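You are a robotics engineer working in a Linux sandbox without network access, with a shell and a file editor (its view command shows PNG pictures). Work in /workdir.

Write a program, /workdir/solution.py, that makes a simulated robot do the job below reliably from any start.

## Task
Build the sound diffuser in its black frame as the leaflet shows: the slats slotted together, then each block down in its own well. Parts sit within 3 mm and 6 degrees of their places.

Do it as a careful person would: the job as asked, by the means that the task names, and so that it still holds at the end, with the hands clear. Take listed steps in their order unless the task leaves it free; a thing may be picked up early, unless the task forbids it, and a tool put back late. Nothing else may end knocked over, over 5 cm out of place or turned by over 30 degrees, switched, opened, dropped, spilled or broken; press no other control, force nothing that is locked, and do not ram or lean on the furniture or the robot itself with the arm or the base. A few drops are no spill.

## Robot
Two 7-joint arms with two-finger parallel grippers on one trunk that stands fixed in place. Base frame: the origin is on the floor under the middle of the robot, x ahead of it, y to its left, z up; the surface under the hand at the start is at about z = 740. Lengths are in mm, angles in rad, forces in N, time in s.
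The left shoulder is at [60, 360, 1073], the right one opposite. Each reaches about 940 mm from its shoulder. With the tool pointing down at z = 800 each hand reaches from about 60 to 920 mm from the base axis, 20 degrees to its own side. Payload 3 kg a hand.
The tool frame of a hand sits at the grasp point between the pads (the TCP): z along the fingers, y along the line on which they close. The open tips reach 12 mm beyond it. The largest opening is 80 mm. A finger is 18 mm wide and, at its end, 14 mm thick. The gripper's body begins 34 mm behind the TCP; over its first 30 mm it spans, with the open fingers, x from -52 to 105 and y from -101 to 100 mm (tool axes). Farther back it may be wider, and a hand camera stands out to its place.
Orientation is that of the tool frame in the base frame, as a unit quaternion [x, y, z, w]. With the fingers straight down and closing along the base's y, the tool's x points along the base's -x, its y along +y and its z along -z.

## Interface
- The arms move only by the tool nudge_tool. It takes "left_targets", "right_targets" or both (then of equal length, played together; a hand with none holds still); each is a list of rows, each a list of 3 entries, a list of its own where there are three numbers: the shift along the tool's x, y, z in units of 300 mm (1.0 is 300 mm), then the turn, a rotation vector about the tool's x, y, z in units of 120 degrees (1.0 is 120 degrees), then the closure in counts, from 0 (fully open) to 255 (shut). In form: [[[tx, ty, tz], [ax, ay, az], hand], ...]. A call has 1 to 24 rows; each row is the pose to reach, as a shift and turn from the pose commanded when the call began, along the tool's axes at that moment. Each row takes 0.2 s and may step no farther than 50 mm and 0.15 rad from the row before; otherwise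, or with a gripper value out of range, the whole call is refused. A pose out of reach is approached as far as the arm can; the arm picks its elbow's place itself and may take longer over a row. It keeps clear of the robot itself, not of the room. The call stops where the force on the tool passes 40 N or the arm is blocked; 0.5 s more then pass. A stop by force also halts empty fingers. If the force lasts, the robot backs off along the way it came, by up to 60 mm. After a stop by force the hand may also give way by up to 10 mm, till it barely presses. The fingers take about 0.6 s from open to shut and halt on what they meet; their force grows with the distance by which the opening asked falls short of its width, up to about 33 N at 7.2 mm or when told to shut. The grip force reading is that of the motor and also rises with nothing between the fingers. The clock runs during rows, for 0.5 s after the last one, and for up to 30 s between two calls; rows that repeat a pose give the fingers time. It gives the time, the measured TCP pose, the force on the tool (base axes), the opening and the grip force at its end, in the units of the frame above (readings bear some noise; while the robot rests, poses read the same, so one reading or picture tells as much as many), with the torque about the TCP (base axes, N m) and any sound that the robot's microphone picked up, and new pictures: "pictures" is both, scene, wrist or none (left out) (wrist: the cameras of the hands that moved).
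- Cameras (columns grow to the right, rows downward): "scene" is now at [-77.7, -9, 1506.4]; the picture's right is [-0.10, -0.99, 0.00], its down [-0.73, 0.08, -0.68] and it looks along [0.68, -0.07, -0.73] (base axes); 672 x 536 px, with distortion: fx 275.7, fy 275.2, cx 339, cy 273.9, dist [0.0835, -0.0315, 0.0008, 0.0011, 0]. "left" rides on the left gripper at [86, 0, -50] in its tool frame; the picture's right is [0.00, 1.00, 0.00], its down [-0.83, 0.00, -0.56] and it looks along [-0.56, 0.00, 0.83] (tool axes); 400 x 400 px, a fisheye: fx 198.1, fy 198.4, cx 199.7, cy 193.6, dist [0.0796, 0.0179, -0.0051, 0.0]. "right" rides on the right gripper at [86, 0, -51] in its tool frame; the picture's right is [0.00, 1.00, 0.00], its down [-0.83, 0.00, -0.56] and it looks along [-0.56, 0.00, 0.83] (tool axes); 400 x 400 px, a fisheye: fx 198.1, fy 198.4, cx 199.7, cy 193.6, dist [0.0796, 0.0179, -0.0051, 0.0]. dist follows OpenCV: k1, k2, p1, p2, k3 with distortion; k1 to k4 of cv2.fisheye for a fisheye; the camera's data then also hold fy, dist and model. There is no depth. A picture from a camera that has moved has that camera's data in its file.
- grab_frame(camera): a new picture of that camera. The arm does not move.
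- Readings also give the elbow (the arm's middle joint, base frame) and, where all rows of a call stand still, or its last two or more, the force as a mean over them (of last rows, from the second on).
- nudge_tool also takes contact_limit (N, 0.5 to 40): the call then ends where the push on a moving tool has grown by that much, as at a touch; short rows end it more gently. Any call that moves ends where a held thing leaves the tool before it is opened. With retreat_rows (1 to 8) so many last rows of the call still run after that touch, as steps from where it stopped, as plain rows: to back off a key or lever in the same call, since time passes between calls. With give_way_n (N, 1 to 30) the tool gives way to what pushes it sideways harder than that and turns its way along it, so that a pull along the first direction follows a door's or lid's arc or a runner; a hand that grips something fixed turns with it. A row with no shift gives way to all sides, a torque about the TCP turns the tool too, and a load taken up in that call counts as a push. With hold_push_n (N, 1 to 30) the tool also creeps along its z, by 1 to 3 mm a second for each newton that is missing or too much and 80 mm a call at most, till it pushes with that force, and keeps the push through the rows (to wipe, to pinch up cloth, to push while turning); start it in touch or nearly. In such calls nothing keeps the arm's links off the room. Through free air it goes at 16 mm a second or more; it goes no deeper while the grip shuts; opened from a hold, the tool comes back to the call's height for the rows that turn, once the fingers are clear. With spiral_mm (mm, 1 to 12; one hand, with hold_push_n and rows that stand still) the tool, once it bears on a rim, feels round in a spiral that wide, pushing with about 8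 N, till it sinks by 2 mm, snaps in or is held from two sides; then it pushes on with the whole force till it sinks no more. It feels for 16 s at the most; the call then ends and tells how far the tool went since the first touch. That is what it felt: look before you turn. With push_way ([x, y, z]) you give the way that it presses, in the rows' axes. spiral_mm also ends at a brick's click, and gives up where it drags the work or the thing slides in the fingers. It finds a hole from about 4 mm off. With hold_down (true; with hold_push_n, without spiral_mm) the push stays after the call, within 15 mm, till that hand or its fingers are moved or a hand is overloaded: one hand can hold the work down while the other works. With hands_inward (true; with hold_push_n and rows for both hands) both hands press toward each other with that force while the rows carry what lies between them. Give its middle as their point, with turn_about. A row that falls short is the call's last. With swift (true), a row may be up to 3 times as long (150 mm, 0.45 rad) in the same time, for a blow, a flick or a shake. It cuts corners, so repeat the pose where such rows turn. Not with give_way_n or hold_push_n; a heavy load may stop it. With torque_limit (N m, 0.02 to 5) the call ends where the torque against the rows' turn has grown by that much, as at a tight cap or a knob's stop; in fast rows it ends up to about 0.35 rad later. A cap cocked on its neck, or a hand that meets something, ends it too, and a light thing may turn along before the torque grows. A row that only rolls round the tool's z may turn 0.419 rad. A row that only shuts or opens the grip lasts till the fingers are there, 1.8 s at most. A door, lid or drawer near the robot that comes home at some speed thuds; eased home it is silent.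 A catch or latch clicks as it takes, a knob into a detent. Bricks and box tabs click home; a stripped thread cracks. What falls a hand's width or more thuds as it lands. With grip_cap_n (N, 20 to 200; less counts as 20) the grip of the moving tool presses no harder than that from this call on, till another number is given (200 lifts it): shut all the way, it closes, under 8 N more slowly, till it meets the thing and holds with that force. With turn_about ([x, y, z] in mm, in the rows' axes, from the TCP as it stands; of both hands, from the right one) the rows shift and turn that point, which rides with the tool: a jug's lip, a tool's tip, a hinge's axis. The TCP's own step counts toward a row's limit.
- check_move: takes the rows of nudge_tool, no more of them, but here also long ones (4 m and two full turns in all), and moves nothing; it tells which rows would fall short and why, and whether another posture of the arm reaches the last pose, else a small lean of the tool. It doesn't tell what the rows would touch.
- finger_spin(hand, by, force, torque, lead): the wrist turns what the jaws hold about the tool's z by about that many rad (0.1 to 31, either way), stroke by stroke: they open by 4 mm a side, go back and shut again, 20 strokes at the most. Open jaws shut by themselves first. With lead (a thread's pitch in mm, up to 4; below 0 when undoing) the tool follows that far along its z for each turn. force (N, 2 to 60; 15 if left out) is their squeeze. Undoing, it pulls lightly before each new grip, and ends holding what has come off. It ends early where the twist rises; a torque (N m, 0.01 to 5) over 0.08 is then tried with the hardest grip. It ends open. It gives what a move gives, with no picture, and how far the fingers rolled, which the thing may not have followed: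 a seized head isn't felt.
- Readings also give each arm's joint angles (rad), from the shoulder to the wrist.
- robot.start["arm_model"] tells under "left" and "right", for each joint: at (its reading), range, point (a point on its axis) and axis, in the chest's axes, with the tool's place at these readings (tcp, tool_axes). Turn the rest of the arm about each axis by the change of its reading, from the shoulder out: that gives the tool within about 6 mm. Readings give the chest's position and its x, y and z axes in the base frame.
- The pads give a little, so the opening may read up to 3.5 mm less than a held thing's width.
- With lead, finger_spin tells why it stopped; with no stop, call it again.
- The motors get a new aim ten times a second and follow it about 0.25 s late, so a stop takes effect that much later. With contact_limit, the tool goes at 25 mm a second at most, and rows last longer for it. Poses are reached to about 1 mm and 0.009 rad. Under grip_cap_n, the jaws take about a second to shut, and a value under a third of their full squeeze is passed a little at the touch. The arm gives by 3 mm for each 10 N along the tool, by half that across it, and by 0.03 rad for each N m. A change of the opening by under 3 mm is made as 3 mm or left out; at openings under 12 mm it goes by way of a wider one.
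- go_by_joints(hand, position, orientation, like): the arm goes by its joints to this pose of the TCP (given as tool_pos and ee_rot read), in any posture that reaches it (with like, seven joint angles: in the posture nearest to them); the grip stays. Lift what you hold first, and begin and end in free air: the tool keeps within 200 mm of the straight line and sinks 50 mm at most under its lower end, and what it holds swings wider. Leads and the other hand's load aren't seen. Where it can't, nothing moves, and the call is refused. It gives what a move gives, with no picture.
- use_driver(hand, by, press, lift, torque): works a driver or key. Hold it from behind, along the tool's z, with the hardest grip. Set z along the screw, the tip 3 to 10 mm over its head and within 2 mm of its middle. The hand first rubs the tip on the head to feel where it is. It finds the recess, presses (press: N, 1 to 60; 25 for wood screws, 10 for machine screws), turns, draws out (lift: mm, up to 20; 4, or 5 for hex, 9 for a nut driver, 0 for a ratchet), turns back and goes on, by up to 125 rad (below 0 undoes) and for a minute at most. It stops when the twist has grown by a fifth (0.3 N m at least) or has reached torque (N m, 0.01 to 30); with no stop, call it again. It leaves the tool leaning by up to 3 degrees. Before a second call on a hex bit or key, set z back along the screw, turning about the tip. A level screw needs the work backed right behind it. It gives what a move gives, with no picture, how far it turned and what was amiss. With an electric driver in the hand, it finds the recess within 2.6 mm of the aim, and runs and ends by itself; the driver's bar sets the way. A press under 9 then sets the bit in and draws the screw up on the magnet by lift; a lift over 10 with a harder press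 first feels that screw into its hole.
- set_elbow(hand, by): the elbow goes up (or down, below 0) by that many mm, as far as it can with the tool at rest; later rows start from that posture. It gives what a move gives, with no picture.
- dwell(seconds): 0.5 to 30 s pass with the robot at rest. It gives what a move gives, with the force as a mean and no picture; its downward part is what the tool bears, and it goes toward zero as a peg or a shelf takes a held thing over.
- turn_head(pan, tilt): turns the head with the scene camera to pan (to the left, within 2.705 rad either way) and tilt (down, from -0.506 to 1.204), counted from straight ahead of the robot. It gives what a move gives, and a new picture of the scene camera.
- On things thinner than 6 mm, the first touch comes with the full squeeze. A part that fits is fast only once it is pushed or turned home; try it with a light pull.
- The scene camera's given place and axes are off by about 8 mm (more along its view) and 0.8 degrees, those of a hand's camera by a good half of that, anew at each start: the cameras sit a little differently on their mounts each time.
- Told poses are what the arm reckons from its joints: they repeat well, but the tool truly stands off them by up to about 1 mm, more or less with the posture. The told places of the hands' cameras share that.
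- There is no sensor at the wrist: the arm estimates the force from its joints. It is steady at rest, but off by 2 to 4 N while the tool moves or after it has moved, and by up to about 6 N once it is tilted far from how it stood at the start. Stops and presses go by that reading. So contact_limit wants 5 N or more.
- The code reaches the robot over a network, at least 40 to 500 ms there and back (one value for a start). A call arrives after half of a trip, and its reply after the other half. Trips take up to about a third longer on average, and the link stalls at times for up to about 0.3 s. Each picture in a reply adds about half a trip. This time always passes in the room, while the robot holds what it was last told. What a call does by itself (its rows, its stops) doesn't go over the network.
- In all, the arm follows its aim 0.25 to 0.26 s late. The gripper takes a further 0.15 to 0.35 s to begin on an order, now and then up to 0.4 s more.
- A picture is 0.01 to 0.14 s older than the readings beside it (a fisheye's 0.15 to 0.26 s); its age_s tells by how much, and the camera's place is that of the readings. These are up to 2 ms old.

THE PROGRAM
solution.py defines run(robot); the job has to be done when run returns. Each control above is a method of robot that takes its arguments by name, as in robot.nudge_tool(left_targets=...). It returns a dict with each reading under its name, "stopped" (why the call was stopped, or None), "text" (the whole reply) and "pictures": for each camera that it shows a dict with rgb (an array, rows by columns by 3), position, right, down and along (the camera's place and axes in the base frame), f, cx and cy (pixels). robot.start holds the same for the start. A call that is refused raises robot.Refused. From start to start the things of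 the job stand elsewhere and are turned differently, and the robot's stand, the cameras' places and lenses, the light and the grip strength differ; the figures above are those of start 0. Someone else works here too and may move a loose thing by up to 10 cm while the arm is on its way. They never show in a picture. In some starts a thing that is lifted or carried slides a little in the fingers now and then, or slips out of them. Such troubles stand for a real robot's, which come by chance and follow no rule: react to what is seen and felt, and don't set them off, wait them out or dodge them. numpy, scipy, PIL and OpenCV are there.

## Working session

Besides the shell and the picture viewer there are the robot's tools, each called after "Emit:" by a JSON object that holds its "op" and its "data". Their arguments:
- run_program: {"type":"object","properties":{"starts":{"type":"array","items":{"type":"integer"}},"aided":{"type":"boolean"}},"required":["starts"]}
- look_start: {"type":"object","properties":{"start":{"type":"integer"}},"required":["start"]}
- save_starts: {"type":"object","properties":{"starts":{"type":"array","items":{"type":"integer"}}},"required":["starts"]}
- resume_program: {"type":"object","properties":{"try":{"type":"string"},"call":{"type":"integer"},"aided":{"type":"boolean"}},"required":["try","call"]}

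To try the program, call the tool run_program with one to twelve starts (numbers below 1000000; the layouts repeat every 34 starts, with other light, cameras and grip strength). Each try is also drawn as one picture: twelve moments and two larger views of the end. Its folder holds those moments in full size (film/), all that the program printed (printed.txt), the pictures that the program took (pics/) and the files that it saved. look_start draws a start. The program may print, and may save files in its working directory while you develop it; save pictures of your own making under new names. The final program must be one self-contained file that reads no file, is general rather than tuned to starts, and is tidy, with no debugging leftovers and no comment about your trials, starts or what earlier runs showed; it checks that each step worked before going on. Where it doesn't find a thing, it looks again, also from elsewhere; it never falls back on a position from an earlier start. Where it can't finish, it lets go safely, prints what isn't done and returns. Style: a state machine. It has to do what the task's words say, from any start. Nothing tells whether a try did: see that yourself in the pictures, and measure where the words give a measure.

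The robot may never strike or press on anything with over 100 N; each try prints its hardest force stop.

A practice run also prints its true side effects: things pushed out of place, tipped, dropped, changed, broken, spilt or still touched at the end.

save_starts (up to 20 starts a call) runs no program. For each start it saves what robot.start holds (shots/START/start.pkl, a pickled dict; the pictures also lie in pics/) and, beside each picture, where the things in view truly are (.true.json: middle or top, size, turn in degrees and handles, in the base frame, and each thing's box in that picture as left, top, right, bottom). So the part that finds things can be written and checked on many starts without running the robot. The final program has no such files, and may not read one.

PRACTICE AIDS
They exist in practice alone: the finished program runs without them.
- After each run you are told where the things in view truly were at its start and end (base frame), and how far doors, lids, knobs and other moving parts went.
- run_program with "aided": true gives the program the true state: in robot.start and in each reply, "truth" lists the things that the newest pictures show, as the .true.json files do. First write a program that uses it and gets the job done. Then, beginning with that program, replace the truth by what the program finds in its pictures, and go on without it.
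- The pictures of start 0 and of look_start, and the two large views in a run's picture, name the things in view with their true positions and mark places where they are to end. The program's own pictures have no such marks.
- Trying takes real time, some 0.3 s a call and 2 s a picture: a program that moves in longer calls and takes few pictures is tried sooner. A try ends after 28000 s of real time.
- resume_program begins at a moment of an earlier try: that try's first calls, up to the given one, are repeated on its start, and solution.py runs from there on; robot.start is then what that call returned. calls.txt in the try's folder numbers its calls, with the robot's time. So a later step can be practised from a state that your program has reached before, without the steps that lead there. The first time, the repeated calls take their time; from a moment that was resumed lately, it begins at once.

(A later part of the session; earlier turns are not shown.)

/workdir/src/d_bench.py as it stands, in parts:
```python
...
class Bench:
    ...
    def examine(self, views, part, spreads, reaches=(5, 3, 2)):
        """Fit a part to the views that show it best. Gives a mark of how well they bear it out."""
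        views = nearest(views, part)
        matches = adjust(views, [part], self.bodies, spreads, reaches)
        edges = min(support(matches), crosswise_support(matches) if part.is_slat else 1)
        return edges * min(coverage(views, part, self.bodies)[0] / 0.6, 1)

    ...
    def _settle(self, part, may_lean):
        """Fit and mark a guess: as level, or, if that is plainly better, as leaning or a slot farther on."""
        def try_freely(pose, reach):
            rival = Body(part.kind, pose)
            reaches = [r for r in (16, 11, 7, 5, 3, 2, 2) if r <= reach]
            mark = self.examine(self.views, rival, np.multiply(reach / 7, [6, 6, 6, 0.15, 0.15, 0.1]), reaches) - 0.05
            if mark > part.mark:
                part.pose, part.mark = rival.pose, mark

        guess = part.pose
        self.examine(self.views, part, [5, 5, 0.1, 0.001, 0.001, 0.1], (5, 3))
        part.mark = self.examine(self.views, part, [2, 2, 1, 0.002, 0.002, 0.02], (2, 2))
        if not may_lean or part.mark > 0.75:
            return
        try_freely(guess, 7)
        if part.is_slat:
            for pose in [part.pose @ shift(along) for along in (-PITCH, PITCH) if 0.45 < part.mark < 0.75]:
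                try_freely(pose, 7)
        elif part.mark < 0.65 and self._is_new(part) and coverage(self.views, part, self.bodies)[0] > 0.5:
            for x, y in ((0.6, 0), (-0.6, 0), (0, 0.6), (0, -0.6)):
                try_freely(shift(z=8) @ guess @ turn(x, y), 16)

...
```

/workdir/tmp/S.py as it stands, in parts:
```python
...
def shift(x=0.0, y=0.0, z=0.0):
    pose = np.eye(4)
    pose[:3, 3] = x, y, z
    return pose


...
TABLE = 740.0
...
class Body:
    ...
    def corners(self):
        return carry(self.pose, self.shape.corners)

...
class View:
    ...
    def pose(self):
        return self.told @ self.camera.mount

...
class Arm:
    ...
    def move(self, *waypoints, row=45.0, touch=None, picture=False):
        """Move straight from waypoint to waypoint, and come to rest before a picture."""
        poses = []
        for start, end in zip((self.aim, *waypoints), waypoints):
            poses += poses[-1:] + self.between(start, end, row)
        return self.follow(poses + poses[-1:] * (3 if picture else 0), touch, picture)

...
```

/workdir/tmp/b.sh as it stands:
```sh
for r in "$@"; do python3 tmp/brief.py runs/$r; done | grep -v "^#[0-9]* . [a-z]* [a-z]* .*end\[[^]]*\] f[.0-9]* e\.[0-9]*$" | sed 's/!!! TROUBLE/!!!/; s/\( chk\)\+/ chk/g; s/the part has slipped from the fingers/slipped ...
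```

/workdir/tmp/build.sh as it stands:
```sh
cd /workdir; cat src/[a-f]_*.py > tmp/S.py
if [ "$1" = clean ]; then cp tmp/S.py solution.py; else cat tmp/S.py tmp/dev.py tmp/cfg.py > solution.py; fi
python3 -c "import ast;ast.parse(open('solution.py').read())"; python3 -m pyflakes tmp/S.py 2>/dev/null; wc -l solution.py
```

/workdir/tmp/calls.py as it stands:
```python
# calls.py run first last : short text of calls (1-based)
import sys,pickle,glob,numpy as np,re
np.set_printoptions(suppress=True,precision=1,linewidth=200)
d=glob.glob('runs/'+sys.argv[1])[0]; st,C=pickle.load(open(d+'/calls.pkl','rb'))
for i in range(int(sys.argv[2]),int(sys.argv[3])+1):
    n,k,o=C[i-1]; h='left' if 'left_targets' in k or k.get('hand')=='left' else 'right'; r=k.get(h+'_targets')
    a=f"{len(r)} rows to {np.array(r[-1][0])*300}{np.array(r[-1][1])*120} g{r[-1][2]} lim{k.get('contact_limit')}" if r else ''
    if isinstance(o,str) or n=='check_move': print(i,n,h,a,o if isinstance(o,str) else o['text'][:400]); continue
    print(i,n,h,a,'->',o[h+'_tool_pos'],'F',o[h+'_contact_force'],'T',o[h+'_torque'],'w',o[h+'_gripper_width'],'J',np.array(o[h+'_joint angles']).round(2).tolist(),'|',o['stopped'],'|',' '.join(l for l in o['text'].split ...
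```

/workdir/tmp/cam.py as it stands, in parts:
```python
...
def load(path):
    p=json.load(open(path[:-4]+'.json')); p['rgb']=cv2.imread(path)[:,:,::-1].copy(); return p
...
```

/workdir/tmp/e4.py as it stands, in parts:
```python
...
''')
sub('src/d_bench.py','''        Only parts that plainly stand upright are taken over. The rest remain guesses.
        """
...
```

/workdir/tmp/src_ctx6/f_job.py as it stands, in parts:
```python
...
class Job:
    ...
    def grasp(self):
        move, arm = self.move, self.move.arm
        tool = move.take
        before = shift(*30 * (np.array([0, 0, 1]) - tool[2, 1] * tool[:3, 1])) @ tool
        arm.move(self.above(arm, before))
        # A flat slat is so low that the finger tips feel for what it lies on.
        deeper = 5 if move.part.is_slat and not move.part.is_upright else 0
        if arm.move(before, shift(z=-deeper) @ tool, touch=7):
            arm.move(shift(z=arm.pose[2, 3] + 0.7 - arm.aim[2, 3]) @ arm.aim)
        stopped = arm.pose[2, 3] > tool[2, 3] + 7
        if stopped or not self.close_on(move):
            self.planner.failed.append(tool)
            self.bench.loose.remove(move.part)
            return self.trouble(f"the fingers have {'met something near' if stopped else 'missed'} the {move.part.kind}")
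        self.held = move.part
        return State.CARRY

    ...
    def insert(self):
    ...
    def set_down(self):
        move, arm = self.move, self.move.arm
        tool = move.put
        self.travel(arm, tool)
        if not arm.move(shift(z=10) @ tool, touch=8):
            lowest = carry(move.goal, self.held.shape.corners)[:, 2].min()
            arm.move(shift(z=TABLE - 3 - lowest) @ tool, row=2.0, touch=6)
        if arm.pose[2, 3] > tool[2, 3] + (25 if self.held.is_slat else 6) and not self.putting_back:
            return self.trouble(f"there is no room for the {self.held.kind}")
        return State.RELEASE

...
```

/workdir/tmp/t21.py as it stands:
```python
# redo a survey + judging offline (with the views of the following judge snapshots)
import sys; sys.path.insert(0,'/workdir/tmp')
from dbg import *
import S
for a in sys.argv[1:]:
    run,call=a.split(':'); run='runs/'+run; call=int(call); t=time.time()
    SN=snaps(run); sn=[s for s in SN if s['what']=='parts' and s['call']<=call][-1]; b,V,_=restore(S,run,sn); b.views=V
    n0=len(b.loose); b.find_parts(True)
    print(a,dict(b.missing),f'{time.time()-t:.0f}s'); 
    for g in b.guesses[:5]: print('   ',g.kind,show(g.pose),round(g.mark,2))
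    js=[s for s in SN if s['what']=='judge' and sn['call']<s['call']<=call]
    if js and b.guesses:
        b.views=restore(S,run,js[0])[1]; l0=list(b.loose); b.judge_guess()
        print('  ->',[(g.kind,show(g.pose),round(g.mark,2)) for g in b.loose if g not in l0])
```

Emit:
{"op": "run_program", "data": {"starts": [85,87,88,89,90,91]}}

```text
start 85: the program ran to its end; ended at 623 s after 193 calls; force stops 0; side effects: none; picture: runs/026_start85/film.png
truly, at the start (base frame, mm): long slat middle [734.0, 205.0, 758.0], turned -90.0 degrees; long slat middle [770.0, 205.0, 758.0], turned -90.0 degrees; short slat middle [590.0, 205.0, 758.0], turned -90.0 degrees; short slat middle [626.0, 205.0, 758.0], turned -90.0 degrees; short slat middle [662.0, 205.0, 758.0], turned -90.0 degrees; short slat middle [698.0, 205.0, 758.0], turned -90.0 degrees; white wooden block middle [605.0, -425.0, 766.0], turned -90.0 degrees; white wooden block middle [479.0, -261.0, 762.0], turned 46.0 degrees; white wooden block middle [508.0, -361.0, 762.0], turned 98.0 degrees; white wooden block middle [675.0, -425.0, 766.0], turned -90.0 degrees; orange wooden block middle [675.0, -355.0, 776.0], turned -90.0 degrees; orange wooden block middle [675.0, -285.0, 776.0], turned -90.0 degrees; orange wooden block middle [745.0, -425.0, 776.0], turned -90.0 degrees; orange wooden block middle [745.0, -355.0, 776.0], turned -90.0 degrees; green wooden block middle [745.0, -285.0, 786.0], turned -90.0 degrees; green wooden block middle [815.0, -425.0, 786.0], turned -90.0 degrees
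truly, at the end (base frame, mm): long slat middle [683.0, -90.0, 772.0], turned -90.0 degrees; long slat middle [638.0, -90.0, 772.0], turned -90.0 degrees; short slat middle [660.0, -22.0, 772.0], turned 0.0 degrees; short slat middle [660.0, -67.0, 772.0], turned -180.0 degrees; short slat middle [660.0, -112.0, 772.0], turned -180.0 degrees; short slat middle [661.0, -157.0, 772.0], turned -180.0 degrees; white wooden block middle [605.0, -425.0, 766.0], turned -90.0 degrees; white wooden block middle [479.0, -261.0, 762.0], turned 46.0 degrees; white wooden block middle [508.0, -361.0, 762.0], turned 98.0 degrees; white wooden block middle [675.0, -425.0, 766.0], turned -90.0 degrees; orange wooden block middle [675.0, -355.0, 776.0], turned -90.0 degrees; orange wooden block middle [675.0, -285.0, 776.0], turned -90.0 degrees; orange wooden block middle [745.0, -425.0, 776.0], turned -90.0 degrees; orange wooden block middle [745.0, -355.0, 776.0], turned -90.0 degrees; green wooden block middle [745.0, -285.0, 786.0], turned -90.0 degrees; green wooden block middle [815.0, -425.0, 786.0], turned -90.0 degrees
Trouble: the part has slipped from the fingers.
Trouble: the part has slipped from the fingers.
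Not done: white block, row 1, column 2; white block, row 2, column 5; white block, row 3, column 1; white block, row 3, column 3; orange block, row 1, column 4; orange block, row 2, column 1; orange block, row 3, column 2; orange block, row 3, column 5; green block, row 1, column 1; green block, row 1, column 5; green block, row 2, column 4; brown block, row 1, column 3; brown block, row 2, column 2; brown block, row 3, column 4.

start 87: the program ran to its end; ended at 530 s after 189 calls; force stops 0; side effects: none; picture: runs/026_start87/film.png
truly, at the start (base frame, mm): long slat middle [734.0, 255.0, 758.0], turned -90.0 degrees; long slat middle [770.0, 255.0, 758.0], turned -90.0 degrees; short slat middle [590.0, 255.0, 758.0], turned -90.0 degrees; short slat middle [626.0, 255.0, 758.0], turned -90.0 degrees; short slat middle [662.0, 255.0, 758.0], turned -90.0 degrees; short slat middle [698.0, 255.0, 758.0], turned -90.0 degrees; white wooden block middle [616.0, -365.0, 766.0], turned -89.0 degrees; white wooden block middle [426.0, -206.0, 762.0], turned -88.0 degrees; white wooden block middle [624.0, -299.0, 766.0], turned -177.0 degrees; white wooden block middle [686.0, -363.0, 766.0], turned -89.0 degrees; orange wooden block middle [684.0, -293.0, 776.0], turned -89.0 degrees; orange wooden block middle [683.0, -223.0, 776.0], turned -89.0 degrees; orange wooden block middle [756.0, -362.0, 776.0], turned -89.0 degrees; orange wooden block middle [754.0, -292.0, 776.0], turned -89.0 degrees; green wooden block middle [753.0, -222.0, 786.0], turned -89.0 degrees; green wooden block middle [826.0, -361.0, 786.0], turned -89.0 degrees
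truly, at the end (base frame, mm): long slat middle [682.0, -40.0, 772.0], turned -90.0 degrees; long slat middle [637.0, -40.0, 772.0], turned -90.0 degrees; short slat middle [660.0, 28.0, 772.0], turned 180.0 degrees; short slat middle [660.0, -17.0, 772.0], turned 180.0 degrees; short slat middle [660.0, -62.0, 772.0], turned 0.0 degrees; short slat middle [660.0, -107.0, 772.0], turned 0.0 degrees; white wooden block middle [616.0, -365.0, 766.0], turned -89.0 degrees; white wooden block middle [426.0, -206.0, 762.0], turned -88.0 degrees; white wooden block middle [624.0, -299.0, 766.0], turned -177.0 degrees; white wooden block middle [686.0, -363.0, 766.0], turned -89.0 degrees; orange wooden block middle [684.0, -293.0, 776.0], turned -89.0 degrees; orange wooden block middle [683.0, -223.0, 776.0], turned -89.0 degrees; orange wooden block middle [756.0, -362.0, 776.0], turned -89.0 degrees; orange wooden block middle [754.0, -292.0, 776.0], turned -89.0 degrees; green wooden block middle [753.0, -222.0, 786.0], turned -89.0 degrees; green wooden block middle [826.0, -361.0, 786.0], turned -89.0 degrees
Trouble: the part has slipped from the fingers.
Trouble: the part has slipped from the fingers.
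Not done: white block, row 1, column 2; white block, row 2, column 5; white block, row 3, column 1; white block, row 3, column 3; orange block, row 1, column 4; orange block, row 2, column 1; orange block, row 3, column 2; orange block, row 3, column 5; green block, row 1, column 1; green block, row 1, column 5; green block, row 2, column 4; brown block, row 1, column 3; brown block, row 2, column 2; brown block, row 3, column 4.

start 88: the program ran to its end; ended at 609 s after 208 calls; force stops 0; side effects: none; picture: runs/026_start88/film.png
truly, at the start (base frame, mm): long slat middle [784.0, 205.0, 758.0], turned -90.0 degrees; long slat middle [820.0, 205.0, 758.0], turned -90.0 degrees; short slat middle [640.0, 205.0, 758.0], turned -90.0 degrees; short slat middle [676.0, 205.0, 758.0], turned -90.0 degrees; short slat middle [712.0, 205.0, 758.0], turned -90.0 degrees; short slat middle [748.0, 205.0, 758.0], turned -90.0 degrees; white wooden block middle [655.0, -425.0, 766.0], turned -90.0 degrees; white wooden block middle [576.0, -328.0, 762.0], turned -111.0 degrees; white wooden block middle [655.0, -285.0, 766.0], turned -90.0 degrees; white wooden block middle [725.0, -425.0, 766.0], turned -90.0 degrees; orange wooden block middle [725.0, -355.0, 776.0], turned -90.0 degrees; orange wooden block middle [725.0, -285.0, 776.0], turned -90.0 degrees; orange wooden block middle [795.0, -425.0, 776.0], turned -90.0 degrees; orange wooden block middle [795.0, -355.0, 776.0], turned -90.0 degrees; green wooden block middle [795.0, -285.0, 786.0], turned -90.0 degrees; green wooden block middle [865.0, -425.0, 786.0], turned -90.0 degrees
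truly, at the end (base frame, mm): long slat middle [737.0, -90.0, 772.0], turned -91.0 degrees; long slat middle [692.0, -89.0, 772.0], turned -91.0 degrees; short slat middle [716.0, -22.0, 772.0], turned -1.0 degrees; short slat middle [715.0, -67.0, 772.0], turned -1.0 degrees; short slat middle [714.0, -112.0, 772.0], turned -1.0 degrees; short slat middle [714.0, -156.0, 772.0], turned 179.0 degrees; white wooden block middle [655.0, -425.0, 766.0], turned -90.0 degrees; white wooden block middle [576.0, -328.0, 762.0], turned -111.0 degrees; white wooden block middle [655.0, -285.0, 766.0], turned -90.0 degrees; white wooden block middle [725.0, -425.0, 766.0], turned -90.0 degrees; orange wooden block middle [725.0, -355.0, 776.0], turned -90.0 degrees; orange wooden block middle [725.0, -285.0, 776.0], turned -90.0 degrees; orange wooden block middle [795.0, -425.0, 776.0], turned -90.0 degrees; orange wooden block middle [795.0, -355.0, 776.0], turned -90.0 degrees; green wooden block middle [795.0, -285.0, 786.0], turned -90.0 degrees; green wooden block middle [865.0, -425.0, 786.0], turned -90.0 degrees
Trouble: the part has slipped from the fingers.
Trouble: the part has slipped from the fingers.
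Not done: white block, row 1, column 2; white block, row 2, column 5; white block, row 3, column 1; white block, row 3, column 3; orange block, row 1, column 4; orange block, row 2, column 1; orange block, row 3, column 2; orange block, row 3, column 5; green block, row 1, column 1; green block, row 1, column 5; green block, row 2, column 4; brown block, row 1, column 3; brown block, row 2, column 2; brown block, row 3, column 4.

start 89: the program ran to its end; ended at 530 s after 188 calls; force stops 0; side effects: none; picture: runs/026_start89/film.png
truly, at the start (base frame, mm): long slat middle [684.0, 255.0, 758.0], turned -90.0 degrees; long slat middle [720.0, 255.0, 758.0], turned -90.0 degrees; short slat middle [540.0, 255.0, 758.0], turned -90.0 degrees; short slat middle [576.0, 255.0, 758.0], turned -90.0 degrees; short slat middle [612.0, 255.0, 758.0], turned -90.0 degrees; short slat middle [648.0, 255.0, 758.0], turned -90.0 degrees; white wooden block middle [555.0, -375.0, 766.0], turned -90.0 degrees; white wooden block middle [489.0, -277.0, 762.0], turned 173.0 degrees; white wooden block middle [431.0, -213.0, 762.0], turned -37.0 degrees; white wooden block middle [625.0, -375.0, 766.0], turned -90.0 degrees; orange wooden block middle [625.0, -305.0, 776.0], turned -90.0 degrees; orange wooden block middle [625.0, -235.0, 776.0], turned -90.0 degrees; orange wooden block middle [695.0, -375.0, 776.0], turned -90.0 degrees; orange wooden block middle [695.0, -305.0, 776.0], turned -90.0 degrees; green wooden block middle [695.0, -235.0, 786.0], turned -90.0 degrees; green wooden block middle [765.0, -375.0, 786.0], turned -90.0 degrees
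truly, at the end (base frame, mm): long slat middle [633.0, -40.0, 772.0], turned -90.0 degrees; long slat middle [588.0, -40.0, 772.0], turned -90.0 degrees; short slat middle [610.0, 28.0, 772.0], turned 0.0 degrees; short slat middle [610.0, -17.0, 772.0], turned -180.0 degrees; short slat middle [610.0, -62.0, 772.0], turned -180.0 degrees; short slat middle [611.0, -107.0, 772.0], turned -180.0 degrees; white wooden block middle [555.0, -375.0, 766.0], turned -90.0 degrees; white wooden block middle [489.0, -277.0, 762.0], turned 173.0 degrees; white wooden block middle [431.0, -213.0, 762.0], turned -37.0 degrees; white wooden block middle [625.0, -375.0, 766.0], turned -90.0 degrees; orange wooden block middle [625.0, -305.0, 776.0], turned -90.0 degrees; orange wooden block middle [625.0, -235.0, 776.0], turned -90.0 degrees; orange wooden block middle [695.0, -375.0, 776.0], turned -90.0 degrees; orange wooden block middle [695.0, -305.0, 776.0], turned -90.0 degrees; green wooden block middle [695.0, -235.0, 786.0], turned -90.0 degrees; green wooden block middle [765.0, -375.0, 786.0], turned -90.0 degrees
Trouble: the part has slipped from the fingers.
Trouble: the part has slipped from the fingers.
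Not done: white block, row 1, column 2; white block, row 2, column 5; white block, row 3, column 1; white block, row 3, column 3; orange block, row 1, column 4; orange block, row 2, column 1; orange block, row 3, column 2; orange block, row 3, column 5; green block, row 1, column 1; green block, row 1, column 5; green block, row 2, column 4; brown block, row 1, column 3; brown block, row 2, column 2; brown block, row 3, column 4.

start 90: the program ran to its end; ended at 436 s after 164 calls; force stops 0; side effects: none; picture: runs/026_start90/film.png
truly, at the start (base frame, mm): long slat middle [684.0, 255.0, 758.0], turned -90.0 degrees; long slat middle [720.0, 255.0, 758.0], turned -90.0 degrees; short slat middle [540.0, 255.0, 758.0], turned -90.0 degrees; short slat middle [576.0, 255.0, 758.0], turned -90.0 degrees; short slat middle [612.0, 255.0, 758.0], turned -90.0 degrees; short slat middle [648.0, 255.0, 758.0], turned -90.0 degrees; white wooden block middle [566.0, -416.0, 766.0], turned -85.0 degrees; white wooden block middle [565.0, -263.0, 766.0], turned 108.0 degrees; white wooden block middle [456.0, -276.0, 762.0], turned -126.0 degrees; white wooden block middle [636.0, -410.0, 766.0], turned -85.0 degrees; orange wooden block middle [630.0, -341.0, 776.0], turned -85.0 degrees; orange wooden block middle [624.0, -271.0, 776.0], turned -85.0 degrees; orange wooden block middle [706.0, -405.0, 776.0], turned -85.0 degrees; orange wooden block middle [700.0, -335.0, 776.0], turned -85.0 degrees; green wooden block middle [694.0, -265.0, 786.0], turned -85.0 degrees; green wooden block middle [775.0, -399.0, 786.0], turned -85.0 degrees
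truly, at the end (base frame, mm): long slat middle [633.0, -40.0, 772.0], turned -90.0 degrees; long slat middle [588.0, -40.0, 772.0], turned -90.0 degrees; short slat middle [610.0, 28.0, 772.0], turned 180.0 degrees; short slat middle [610.0, -17.0, 772.0], turned 180.0 degrees; short slat middle [610.0, -62.0, 772.0], turned 0.0 degrees; short slat middle [611.0, -107.0, 772.0], turned 0.0 degrees; white wooden block middle [566.0, -416.0, 766.0], turned -85.0 degrees; white wooden block middle [565.0, -263.0, 766.0], turned 108.0 degrees; white wooden block middle [456.0, -276.0, 762.0], turned -126.0 degrees; white wooden block middle [636.0, -410.0, 766.0], turned -85.0 degrees; orange wooden block middle [630.0, -341.0, 776.0], turned -85.0 degrees; orange wooden block middle [624.0, -271.0, 776.0], turned -85.0 degrees; orange wooden block middle [706.0, -405.0, 776.0], turned -85.0 degrees; orange wooden block middle [700.0, -335.0, 776.0], turned -85.0 degrees; green wooden block middle [694.0, -265.0, 786.0], turned -85.0 degrees; green wooden block middle [775.0, -399.0, 786.0], turned -85.0 degrees
Trouble: the part has slipped from the fingers.
Not done: white block, row 1, column 2; white block, row 2, column 5; white block, row 3, column 1; white block, row 3, column 3; orange block, row 1, column 4; orange block, row 2, column 1; orange block, row 3, column 2; orange block, row 3, column 5; green block, row 1, column 1; green block, row 1, column 5; green block, row 2, column 4; brown block, row 1, column 3; brown block, row 2, column 2; brown block, row 3, column 4.

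start 91: the program ran to its end; ended at 912 s after 303 calls; force stops 3, the hardest at 40 N; side effects: none; picture: runs/026_start91/film.png
truly, at the start (base frame, mm): long slat middle [784.0, 305.0, 758.0], turned -90.0 degrees; long slat middle [820.0, 305.0, 758.0], turned -90.0 degrees; short slat middle [640.0, 305.0, 758.0], turned -90.0 degrees; short slat middle [676.0, 305.0, 758.0], turned -90.0 degrees; short slat middle [712.0, 305.0, 758.0], turned -90.0 degrees; short slat middle [748.0, 305.0, 758.0], turned -90.0 degrees; white wooden block middle [655.0, -325.0, 766.0], turned -90.0 degrees; white wooden block middle [577.0, -153.0, 762.0], turned 120.0 degrees; white wooden block middle [545.0, -233.0, 762.0], turned -86.0 degrees; white wooden block middle [725.0, -325.0, 766.0], turned -90.0 degrees; orange wooden block middle [725.0, -255.0, 776.0], turned -90.0 degrees; orange wooden block middle [725.0, -185.0, 776.0], turned -90.0 degrees; orange wooden block middle [795.0, -325.0, 776.0], turned -90.0 degrees; orange wooden block middle [795.0, -255.0, 776.0], turned -90.0 degrees; green wooden block middle [795.0, -185.0, 786.0], turned -90.0 degrees; green wooden block middle [865.0, -325.0, 786.0], turned -90.0 degrees
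truly, at the end (base frame, mm): long slat middle [734.0, 10.0, 772.0], turned -90.0 degrees; long slat middle [689.0, 10.0, 772.0], turned -90.0 degrees; short slat middle [711.0, 77.0, 772.0], turned 0.0 degrees; short slat middle [711.0, 32.0, 772.0], turned 0.0 degrees; short slat middle [711.0, -13.0, 772.0], turned -180.0 degrees; short slat middle [712.0, -58.0, 772.0], turned -180.0 degrees; white wooden block middle [655.0, -325.0, 766.0], turned -90.0 degrees; white wooden block middle [577.0, -153.0, 762.0], turned 120.0 degrees; white wooden block middle [545.0, -233.0, 762.0], turned -86.0 degrees; white wooden block middle [725.0, -325.0, 766.0], turned -90.0 degrees; orange wooden block middle [725.0, -255.0, 776.0], turned -90.0 degrees; orange wooden block middle [725.0, -185.0, 776.0], turned -90.0 degrees; orange wooden block middle [795.0, -325.0, 776.0], turned -90.0 degrees; orange wooden block middle [795.0, -255.0, 776.0], turned -90.0 degrees; green wooden block middle [795.0, -185.0, 786.0], turned -90.0 degrees; green wooden block middle [865.0, -325.0, 786.0], turned -90.0 degrees
Trouble: the part has slipped from the fingers.
Trouble: the part has slipped from the fingers.
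Trouble: the left arm was stopped in row 7 (left hand): the force on the tool passed its limit at 40 N (the readings are from after the stop); the commanded pose is now the measured one.
Trouble: the left arm was stopped in row 5 (left hand): the force on the tool passed its limit at 40 N (the readings are from after the stop); the commanded pose is now the measured one.
Trouble: the left arm was stopped in row 5 (left hand): the force on the tool passed its limit at 40 N (the readings are from after the stop); the commanded pose is now the measured one.
Not done: white block, row 1, column 2; white block, row 2, column 5; white block, row 3, column 1; white block, row 3, column 3; orange block, row 1, column 4; orange block, row 2, column 1; orange block, row 3, column 2; orange block, row 3, column 5; green block, row 1, column 1; green block, row 1, column 5; green block, row 2, column 4; brown block, row 1, column 3; brown block, row 2, column 2; brown block, row 3, column 4.
```

```bash
cd /workdir; sh tmp/b.sh 026_start91 026_start88 2>&1 | cut -c1-330; python3 - <<'E'
import pickle,numpy as np
st,calls=pickle.load(open('/workdir/runs/026_start91/calls.pkl','rb'))
for i,(n,k,o) in enumerate(calls):
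    if isinstance(o,dict) and o.get('stopped') and 'limit at 40' in o['stopped']: print(i+1)
E
```

```text
runs/026_start91
 f.83 f.29 SURVEY f.72 miss{}
#49 L long slat r 2 l-0 y180: e.77 DROP [821.9, 303.4, 831.3] 
 #54 !!! slipped SURVEY f.74 miss{long slat: 1} J0.81+long slat [837.4 302.3 751.4][113.9 0.3 90.1] 0.81
#72 L aside long slat l0 y0 o10: e.9 w26.1 SURVEY f.72 miss{long slat: 1} J0.73+long slat [492.9 390.1 743.5][105.2 0.9 89.9] 0.74
#100 L aside long slat l0 y180 o10: e.78 w26.9 DROP [492.5, 390.0, 818.6] 
 #106 !!! slipped SURVEY f.71 miss{long slat: 1} J0.67+long slat [492.9 390.3 742.5][105.7 0.5 90. ] 0.70
#123 L aside long slat l0 y180 o10: e.71 w26.9 
 #131 !!! the left arm was stopped in row 7 (left hand): the force on the tool passed its limit at 40 N (the readings are from after the stop); the SURVEY f.73 miss{long slat: 1} J0.75+long slat [496. 389.3 741.4][90. 0. 90.2] 0.7
#156 L handover long slat l0 y180 o55: e.73 
 #161 !!! the left arm was stopped in row 5 (left hand): the force on the tool passed its limit at 40 N (the readings are from after the stop); the SURVEY f.71 miss{}
#175 L handover long slat l0 y180 o55: e.76 
 #179 !!! the left arm was stopped in row 5 (left hand): the force on the tool passed its limit at 40 N (the readings are from after the stop); the SURVEY f.72 miss{}
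#297 L white r 1 c 2 l-0 y0:
runs/026_start88
 f.86 f.27 SURVEY f.79 miss{} chk
#50 L long slat r 2 l-5 y180: e.96 DROP [733.4, 9.0, 895.3] 
 #55 !!! slipped SURVEY f.8 miss{long slat: 1} J0.75+long slat [766.8 75.6 771.8][99.2 9.3 82.2] 0.75
#75 R handover long slat l-0 y15 o102: e.83 w27.2 DROP [755.8, -12.5, 855.9] 
 #82 !!! slipped SURVEY f.78 miss{long slat: 1} J0.75+long slat [765. 74.6 771.9][97.2 10.1 83.2] 0.75
#203 R white r 1 c 2 l-0 y0:
134
163
181
```

```bash
cd /workdir; python3 tmp/calls.py 026_start91 124 137 | cut -c1-260; echo; python3 tmp/calls.py 026_start91 158 165 | cut -c1-260; echo;  python3 tmp/calls.py 026_start91 177 183 | cut -c1-260; sed -n '/#192/,/#215/p' runs/026_start91/log.txt | grep -v block | cut -c1-200 | head -30; rm -f tmp/t.png; python3 tmp/t33.py 026_start91 long 493 390 742.5 90 90 95 120 155
```

```text
124 check_move left 5 rows to [  7.9   1.5 157.5][0. 0. 0.] g0 limNone every row is in reach
125 nudge_tool left 4 rows to [ 9.9 -0.3 28.9][ 0.  -0.5  0. ] g102 limNone -> [492.6, 390.2, 881.1] F [1.4, 1.6, -1.8] T [-0.05, 0.02, 0.03] w 48.0 J [-0.13, 0.02, 0.06, 2.62, 0.01, 0.5, -1.65] | None | left joints allow a turn about the tool's z of: [1.92, -
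126 nudge_tool left 1 rows to [-0.3  0.3  0. ][ 0.  -0.  -0.1] g102 limNone -> [492.6, 390.2, 881.2] F [1.5, 1.6, -1.6] T [-0.06, 0.05, 0.03] w 48.0 J [-0.13, 0.02, 0.06, 2.62, 0.01, 0.5, -1.65] | None | left joints allow a turn about the tool's z of: [1.92, -
127 nudge_tool left 5 rows to [  1.3   0.  137.4][0. 0. 0.] g102 lim7 -> [492.6, 390.1, 753.4] F [0.4, 1.4, 1.7] T [-0.2, 0.08, 0.03] w 48.0 J [-0.12, 0.42, 0.04, 2.56, -0.02, 0.15, -1.64] | stopped in row 5 (left hand): the force on the tool changed by as muc
128 nudge_tool left 1 rows to [-0.  -0.  -0.6][-0. -0.  0.] g102 limNone -> [492.6, 390.1, 753.4] F [1.1, 1.5, 0.6] T [-0.21, 0.13, 0.02] w 48.0 J [-0.12, 0.42, 0.04, 2.56, -0.01, 0.16, -1.64] | None | left joints allow a turn about the tool's z of: [2.793, -4
129 nudge_tool left 2 rows to [0. 0. 0.][0. 0. 0.] g255 limNone -> [492.7, 390.1, 753.4] F [1.3, 1.5, 0.2] T [-0.21, 0.13, 0.04] w 26.9 J [-0.12, 0.42, 0.04, 2.56, -0.02, 0.16, -1.64] | None | left joints allow a turn about the tool's z of: [2.793, -4.538]
130 nudge_tool left 6 rows to [  -1.2   -0.  -128.5][-0. -0.  0.] g255 limNone -> [492.6, 390.2, 882.4] F [0.3, -0.2, -2.6] T [-0.07, -0.07, -0.21] w 26.9 J [-0.16, 0.02, 0.08, 2.62, 0.03, 0.5, -1.67] | None | left joints allow a turn about the tool's z of: [1
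131 nudge_tool left 4 rows to [-1.7  1.7  1.1][0.  0.6 0. ] g255 limNone -> [494.9, 388.1, 880.4] F [1.6, -0.6, -1.9] T [-0.05, 0.17, -0.11] w 26.9 J [-0.15, 0.03, 0.09, 2.62, -0.0, 0.5, -1.63] | None | left joints allow a turn about the tool's z of: [1.92, -3
132 nudge_tool left 1 rows to [0. 0. 0.][0. 0. 0.] g255 limNone -> [495.0, 388.1, 880.4] F [1.6, -0.5, -1.8] T [-0.06, 0.17, -0.11] w 26.9 J [-0.15, 0.03, 0.09, 2.62, -0.0, 0.5, -1.63] | None | left joints allow a turn about the tool's z of: [1.92, -3.665]
133 nudge_tool left 3 rows to [  0.   0. 119.][0. 0. 0.] g255 lim8 -> [494.5, 387.7, 761.7] F [1.6, 1.4, -1.8] T [-0.2, 0.19, 0.09] w 26.9 J [-0.12, 0.4, 0.04, 2.57, -0.09, 0.18, -1.57] | None | left joints allow a turn about the tool's z of: [2.793, -4.538]
134 nudge_tool left 7 rows to [ 0.  0. 13.][0. 0. 0.] g255 lim6 -> [495.0, 387.9, 753.4] F [0.4, 0.5, -0.8] T [-0.15, 0.04, 0.1] w 26.9 J [-0.13, 0.43, 0.05, 2.56, -0.09, 0.16, -1.57] | stopped in row 7 (left hand): the force on the tool passed its limit at 40
135 nudge_tool left 6 rows to [  -0.7    0.  -128.7][-0. -0. -0.] g255 limNone -> [494.6, 387.5, 881.8] F [1.2, 0.5, -3.5] T [-0.12, 0.05, -0.12] w 26.9 J [-0.19, 0.03, 0.12, 2.62, 0.0, 0.5, -1.64] | None | left joints allow a turn about the tool's z of: [1.92
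136 nudge_tool left 13 rows to [  51.4  -94.9 -138.2][ -0.3   0.3 -90. ] g255 limNone -> [400.2, 440.3, 1019.4] F [1.8, 0.1, -2.0] T [0.05, 0.13, -0.24] w 26.9 J [-0.4, -0.57, 0.17, 2.76, 0.12, 0.95, -0.33] | None | left joints allow a turn about the tool's z 
137 nudge_tool left 16 rows to [-94.7 -51.5 138.4][-0.   0.1 89.9] g255 limNone -> [494.7, 389.0, 881.3] F [1.4, -0.1, -0.5] T [-0.1, 0.16, 0.25] w 26.9 J [-0.14, 0.03, 0.07, 2.62, -0.01, 0.5, -1.63] | None | left joints allow a turn about the tool's z of: [1.

158 nudge_tool left 13 rows to [  60.6  -96.  -110. ][ -0.   0. -90.] g0 limNone -> [400.2, 440.3, 1019.9] F [0.5, -0.8, -1.3] T [-0.01, -0.14, -0.08] w 79.6 J [-0.6, -0.6, 0.38, 2.75, 0.25, 0.97, -0.43] | None | left joints allow a turn about the tool's z of:
159 go_by_joints left  -> [400.2, 439.8, 1019.7] F [1.1, -0.2, -0.7] T [-0.04, -0.06, 0.02] w 79.6 J [-0.5, -0.58, 0.28, 2.75, 0.18, 0.96, -0.38] | None | stops so far: 1, the hardest at 40 N
160 check_move right 8 rows to [-291.5  402.4  238.5][  0.    0.  -90.1] g0 limNone every row is in reach
161 nudge_tool left 16 rows to [-95.9  -5.6 138.5][ 0.  -0.2 89.7] g102 limNone -> [496.2, 434.7, 881.7] F [1.3, 0.1, -1.7] T [-0.15, 0.06, 0.01] w 47.6 J [-0.32, 0.04, 0.14, 2.6, -0.01, 0.5, -1.73] | None | left joints allow a turn about the tool's z of: [1.9
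162 nudge_tool left 1 rows to [-0.8  0.   0.2][0.1 0.  0. ] g102 limNone -> [496.1, 433.6, 881.5] F [1.0, -0.4, -1.9] T [-0.09, 0.06, 0.03] w 47.6 J [-0.32, 0.04, 0.14, 2.6, -0.01, 0.5, -1.73] | None | left joints allow a turn about the tool's z of: [1.92, -3.
163 nudge_tool left 5 rows to [  0.    0.  134.8][0. 0. 0.] g102 lim7 -> [495.6, 433.3, 753.2] F [-0.3, -2.3, 0.4] T [0.0, 0.06, 0.28] w 48.0 J [-0.26, 0.44, 0.06, 2.54, -0.14, 0.17, -1.63] | stopped in row 5 (left hand): the force on the tool passed its limit
164 nudge_tool left 6 rows to [  -0.2    0.5 -128. ][-0. -0. -0.] g102 limNone -> [495.7, 433.4, 880.5] F [1.4, 0.1, -0.9] T [-0.08, -0.02, 0.0] w 47.6 J [-0.34, 0.04, 0.17, 2.6, -0.01, 0.49, -1.73] | None | left joints allow a turn about the tool's z of: [1.9
165 nudge_tool left 13 rows to [   6.7  -95.  -139.4][  0.1   0.3 -89.8] g102 limNone -> [400.3, 440.7, 1020.1] F [2.5, 0.0, -0.2] T [0.07, 0.18, -0.08] w 47.6 J [-0.47, -0.58, 0.24, 2.75, 0.16, 0.96, -0.36] | None | left joints allow a turn about the tool's z

177 check_move left 8 rows to [-264.8 -432.6   53.1][ -0.2 -68.9 166.3] g0 limNone every row is in reach
178 check_move right 8 rows to [-290.7  402.3  239. ][ -0.1   0.1 -90.1] g0 limNone every row is in reach
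179 nudge_tool left 16 rows to [-95.9  -5.4 138.5][-0.1 -0.1 89.9] g102 limNone -> [496.1, 434.7, 880.9] F [1.1, 0.4, -0.7] T [-0.19, 0.11, 0.2] w 47.6 J [-0.38, 0.05, 0.21, 2.6, -0.03, 0.5, -1.72] | None | left joints allow a turn about the tool's z of: [1.92
180 nudge_tool left 1 rows to [-0.7  0.1 -0. ][ 0.1 -0.1 -0.1] g102 limNone -> [496.1, 433.6, 880.9] F [0.8, 0.7, -1.3] T [-0.21, 0.12, 0.19] w 47.6 J [-0.38, 0.05, 0.21, 2.6, -0.03, 0.5, -1.72] | None | left joints allow a turn about the tool's z of: [1.92, -
181 nudge_tool left 5 rows to [  0.    0.  135.3][0. 0. 0.] g102 lim7 -> [495.7, 433.5, 753.5] F [1.0, -0.3, 0.5] T [0.02, 0.14, 0.12] w 47.6 J [-0.29, 0.44, 0.08, 2.54, -0.22, 0.17, -1.58] | stopped in row 5 (left hand): the force on the tool passed its limit
182 nudge_tool left 6 rows to [   0.2    0.2 -127.6][ 0. -0. -0.] g102 limNone -> [496.2, 433.3, 880.8] F [1.0, -1.0, -1.3] T [-0.04, 0.07, -0.09] w 47.6 J [-0.39, 0.04, 0.22, 2.6, -0.03, 0.49, -1.72] | None | left joints allow a turn about the tool's z of: [1
183 nudge_tool left 13 rows to [   6.9  -95.5 -139.2][  0.2   0.  -90. ] g102 limNone -> [399.7, 439.5, 1020.2] F [0.8, 0.3, -1.4] T [-0.04, -0.02, -0.08] w 47.6 J [-0.53, -0.59, 0.31, 2.75, 0.2, 0.96, -0.39] | None | left joints allow a turn about the tool's 
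95 [493.2  390.   742.42] [90.  0. 90.] mark 0.02 support 0.02 cross 0.36 cov [0.95 0.45] [array([0.16, 0.19, 0.22])]
120 [493.11 390.42 741.96] [90.    0.01 90.27] mark 0.73 support 0.73 cross 0.87 cov [0.98 1.  ] [array([0.33, 0.42, 0.56]), array([0.36, 0.52, 0.63]), array([0.36, 0.43, 0.5 ])]
155 [495.83 389.42 741.5 ] [90.    0.   90.15] mark 0.8 support 0.8 cross 0.86 cov [0.98 1.  ] [array([0.34, 0.44, 0.57]), array([0.37, 0.44, 0.56]), array([0.37, 0.41, 0.49])]
```

View /workdir/tmp/t.png

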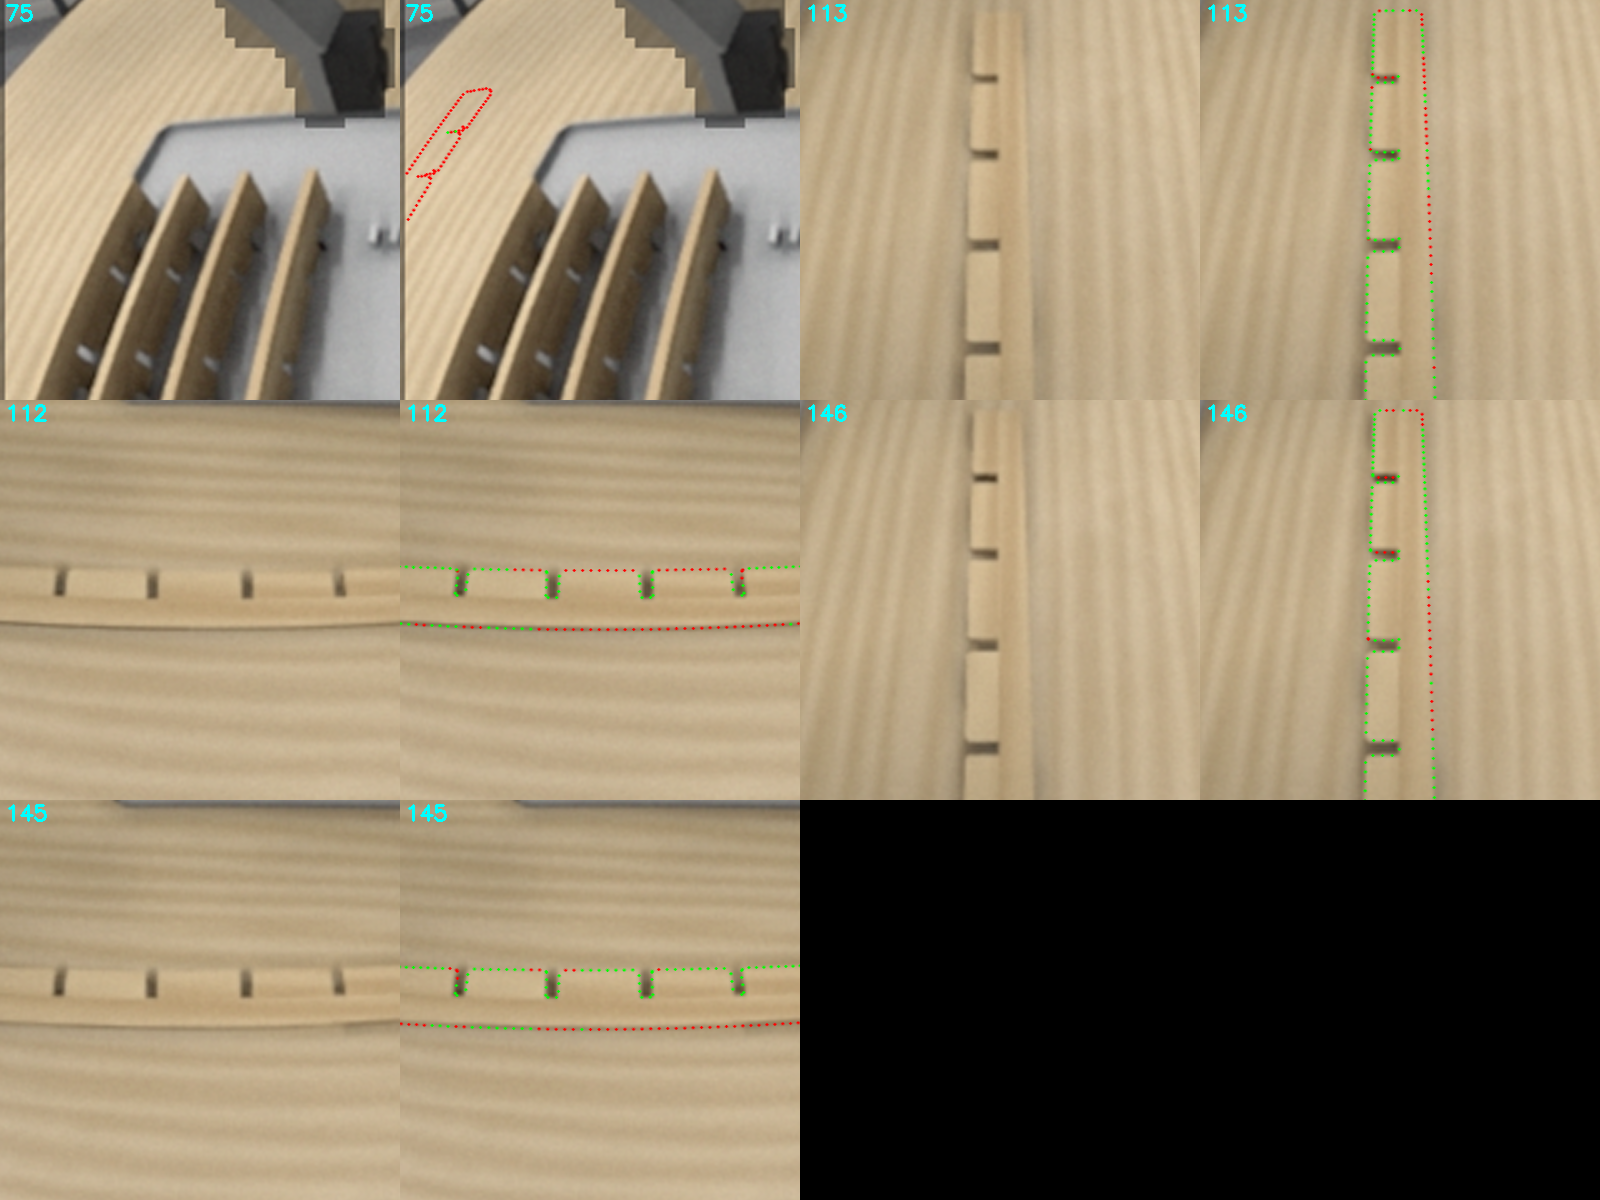

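```bash
cd /workdir; cat > tmp/e5.py <<'E'
import sys; sys.path.insert(0,'tmp'); from ed import sub
sub('src/f_job.py','''        deeper = 5 if move.part.is_slat and not move.part.is_upright else 0
        if arm.move(before, shift(z=-deeper) @ tool, touch=7):
            arm.move(shift(z=arm.pose[2, 3] + 0.7 - arm.aim[2, 3]) @ arm.aim)
''','''        feel = 5 if move.part.is_slat and not move.part.is_upright else 0
        if (arm.move(before, shift(z=feel) @ tool, touch=7)
                or (feel and arm.move(shift(z=-feel) @ tool, row=0.8, touch=7))):
            arm.move(shift(z=arm.pose[2, 3] + 0.7 - arm.aim[2, 3]) @ arm.aim)
''',
'''            arm.move(shift(z=TABLE - 3 - lowest) @ tool, row=2.0, touch=6)
''','''            arm.move(shift(z=TABLE - 3 - lowest) @ tool, row=0.8, touch=6)
''')
sub('src/d_bench.py','''            mark = self.examine(self.views, rival, np.multiply(reach / 7, [6, 6, 6, 0.15, 0.15, 0.1]), reaches) - 0.05
''','''            mark = self.examine(self.views, rival, np.multiply(reach / 7, [6, 6, 6, 0.15, 0.15, 0.1]), reaches)
            mark -= 0.05 + max(TABLE - 1 - rival.corners[:, 2].min(), 0) / 20       # nothing sinks into the table
''')
E
python3 tmp/e5.py; sh tmp/build.sh; (OMP_NUM_THREADS=1 python3 tmp/t21.py 026_start91:100 > tmp/o1.txt &); OMP_NUM_THREADS=1 python3 tmp/t21.py 026_start91:123; sleep 10; cat tmp/o1.txt; sed -n '/#192/,/#215/p;' runs/026_start91/log.txt | head -5; grep -n "touch 7 STOP" runs/026_start91/log.txt runs/025_*/log.txt | cut -c1-150
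```

```text
1898 solution.py
026_start91:123 {'long slat': 1} 42s
    long slat [493.2  390.44 742.14] [90.    0.02 90.33] 0.74
    long slat [777.7  -47.87 822.37] [164.85   0.09  90.01] 0.59
    long slat [ 750.15 -129.45  748.66] [-104.66   -1.28   -0.46] 0.59
    long slat [492.88 390.52 744.5 ] [105.71   0.58  89.95] 0.58
    long slat [492.9  390.51 744.37] [105.65   0.55  89.96] 0.57
  -> [('long slat', '[492.91 390.26 742.48] [105.65   0.55  89.97]', np.float64(0.7))]
026_start91:100 {'long slat': 1} 42s
    long slat [493.26 390.34 742.52] [90.   -0.01 90.01] 0.6
    long slat [775.59 148.91 748.27] [-104.9     1.39 -178.62] 0.55
    long slat [684.79 146.8  742.1 ] [90.    0.    0.25] 0.53
    long slat [492.71 390.39 744.  ] [105.38   1.14  89.7 ] 0.51
    long slat [ 732.78 -128.79  747.7 ] [-104.53   -0.11   -0.04] 0.51
  -> [('long slat', '[492.84 390.16 743.62] [105.26   0.99  89.86]', np.float64(0.73))]
runs/026_start91/log.txt:116:   touch 7 STOP short of end [-0.3 -0.4  7.1] F [3.1, 1.0, 0.2] T [-0.07, 0.38, 0.24]
runs/026_start91/log.txt:158:   touch 7 STOP short of end [ 0.4 -0.   8.7] F [1.2, -0.3, 1.0] T [-0.08, 0.01, 0.12]
runs/026_start91/log.txt:196:   touch 7 STOP short of end [-0.5  0.1  9.8] F [0.4, 1.4, 1.7] T [-0.2, 0.08, 0.03]
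runs/026_start91/log.txt:308:   touch 7 STOP short of end [ 0.7 -0.1  7.9] F [1.3, 0.1, 0.8] T [-0.18, -0.08, 0.24]
runs/025_start73/log.txt:244:   touch 7 STOP short of end [0.1 1.2 2.9] F [-0.3, -1.1, 1.7] T [0.42, -0.02, 0.16]
runs/025_start76/log.txt:219:   touch 7 STOP short of end [0.1 1.1 3.7] F [0.3, 1.5, 1.2] T [-0.25, -0.15, -0.16]
runs/025_start76/log.txt:308:   touch 7 STOP short of end [-0.1  0.1  5. ] F [-0.1, -1.1, 0.3] T [0.03, -0.17, -0.04]
runs/025_start81/log.txt:137:   touch 7 STOP short of end [ 1.2 -0.9  6.4] F [2.3, -0.2, 0.5] T [0.02, 0.11, 0.08]
runs/025_start82/log.txt:121:   touch 7 STOP short of end [-0.4 -0.3  5.4] F [-3.9, -1.3, 2.2] T [0.19, -0.3, -0.04]
```

```bash
cd /workdir; cat > tmp/e6.py <<'E'
import sys; sys.path.insert(0,'tmp'); from ed import sub
sub('src/d_bench.py','''        def try_freely(pose, reach):
            rival = Body(part.kind, pose)
            reaches = [r for r in (16, 11, 7, 5, 3, 2, 2) if r <= reach]
            mark = self.examine(self.views, rival, np.multiply(reach / 7, [6, 6, 6, 0.15, 0.15, 0.1]), reaches)
            mark -= 0.05 + max(TABLE - 1 - rival.corners[:, 2].min(), 0) / 20       # nothing sinks into the table
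            if mark > part.mark:
''','''        def judge(body, spreads, reaches):
            mark = self.examine(self.views, body, spreads, reaches)
            return mark - max(TABLE - 2 - body.corners[:, 2].min(), 0) / 15     # nothing sinks into the table

        def try_freely(pose, reach):
            rival = Body(part.kind, pose)
            reaches = [r for r in (16, 11, 7, 5, 3, 2, 2) if r <= reach]
            mark = judge(rival, np.multiply(reach / 7, [6, 6, 6, 0.15, 0.15, 0.1]), reaches) - 0.05
            if mark > part.mark:
''','''        part.mark = self.examine(self.views, part, [2, 2, 1, 0.002, 0.002, 0.02], (2, 2))
''','''        part.mark = judge(part, [2, 2, 1, 0.002, 0.002, 0.02], (2, 2))
''')
E
python3 tmp/e6.py; sh tmp/build.sh; (OMP_NUM_THREADS=1 python3 tmp/t21.py 026_start91:100 016_start53:118 > tmp/o1.txt &); OMP_NUM_THREADS=1 python3 tmp/t21.py 026_start91:123 016_start53:197; sleep 20; grep -e '->' -e start tmp/o1.txt
```

```text
1901 solution.py
026_start91:123 {'long slat': 1} 42s
    long slat [493.2  390.44 742.14] [90.    0.02 90.33] 0.74
    long slat [492.88 390.52 744.5 ] [105.71   0.58  89.95] 0.61
    long slat [492.9  390.51 744.37] [105.65   0.55  89.96] 0.6
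    long slat [777.7  -47.87 822.37] [164.85   0.09  90.01] 0.59
    long slat [ 750.15 -129.45  748.66] [-104.66   -1.28   -0.46] 0.59
  -> [('long slat', '[493.22 390.55 742.43] [90.    0.02 90.19]', np.float64(0.67))]
016_start53:197 {'long slat': 2} 42s
    long slat [440.25 382.92 742.99] [90.   -0.01 91.1 ] 0.0
    long slat [724.47 503.08 741.83] [90.01 -0.02  0.18] 0.73
    long slat [724.58 503.08 742.67] [103.25   0.11   0.37] 0.62
    long slat [307.67 197.83 754.32] [-171.77   -0.22   90.02] 0.61
    long slat [308.39 199.29 757.64] [-171.54   -0.19   90.03] 0.61
  -> [('long slat', '[418.61 374.79 763.93] [180.     0.    89.81]', np.float64(0.58))]
026_start91:100 {'long slat': 1} 41s
  -> [('long slat', '[493.04 390.14 741.89] [90.  -0.  90.1]', np.float64(0.7))]
016_start53:118 {'long slat': 1} 40s
  -> []
```

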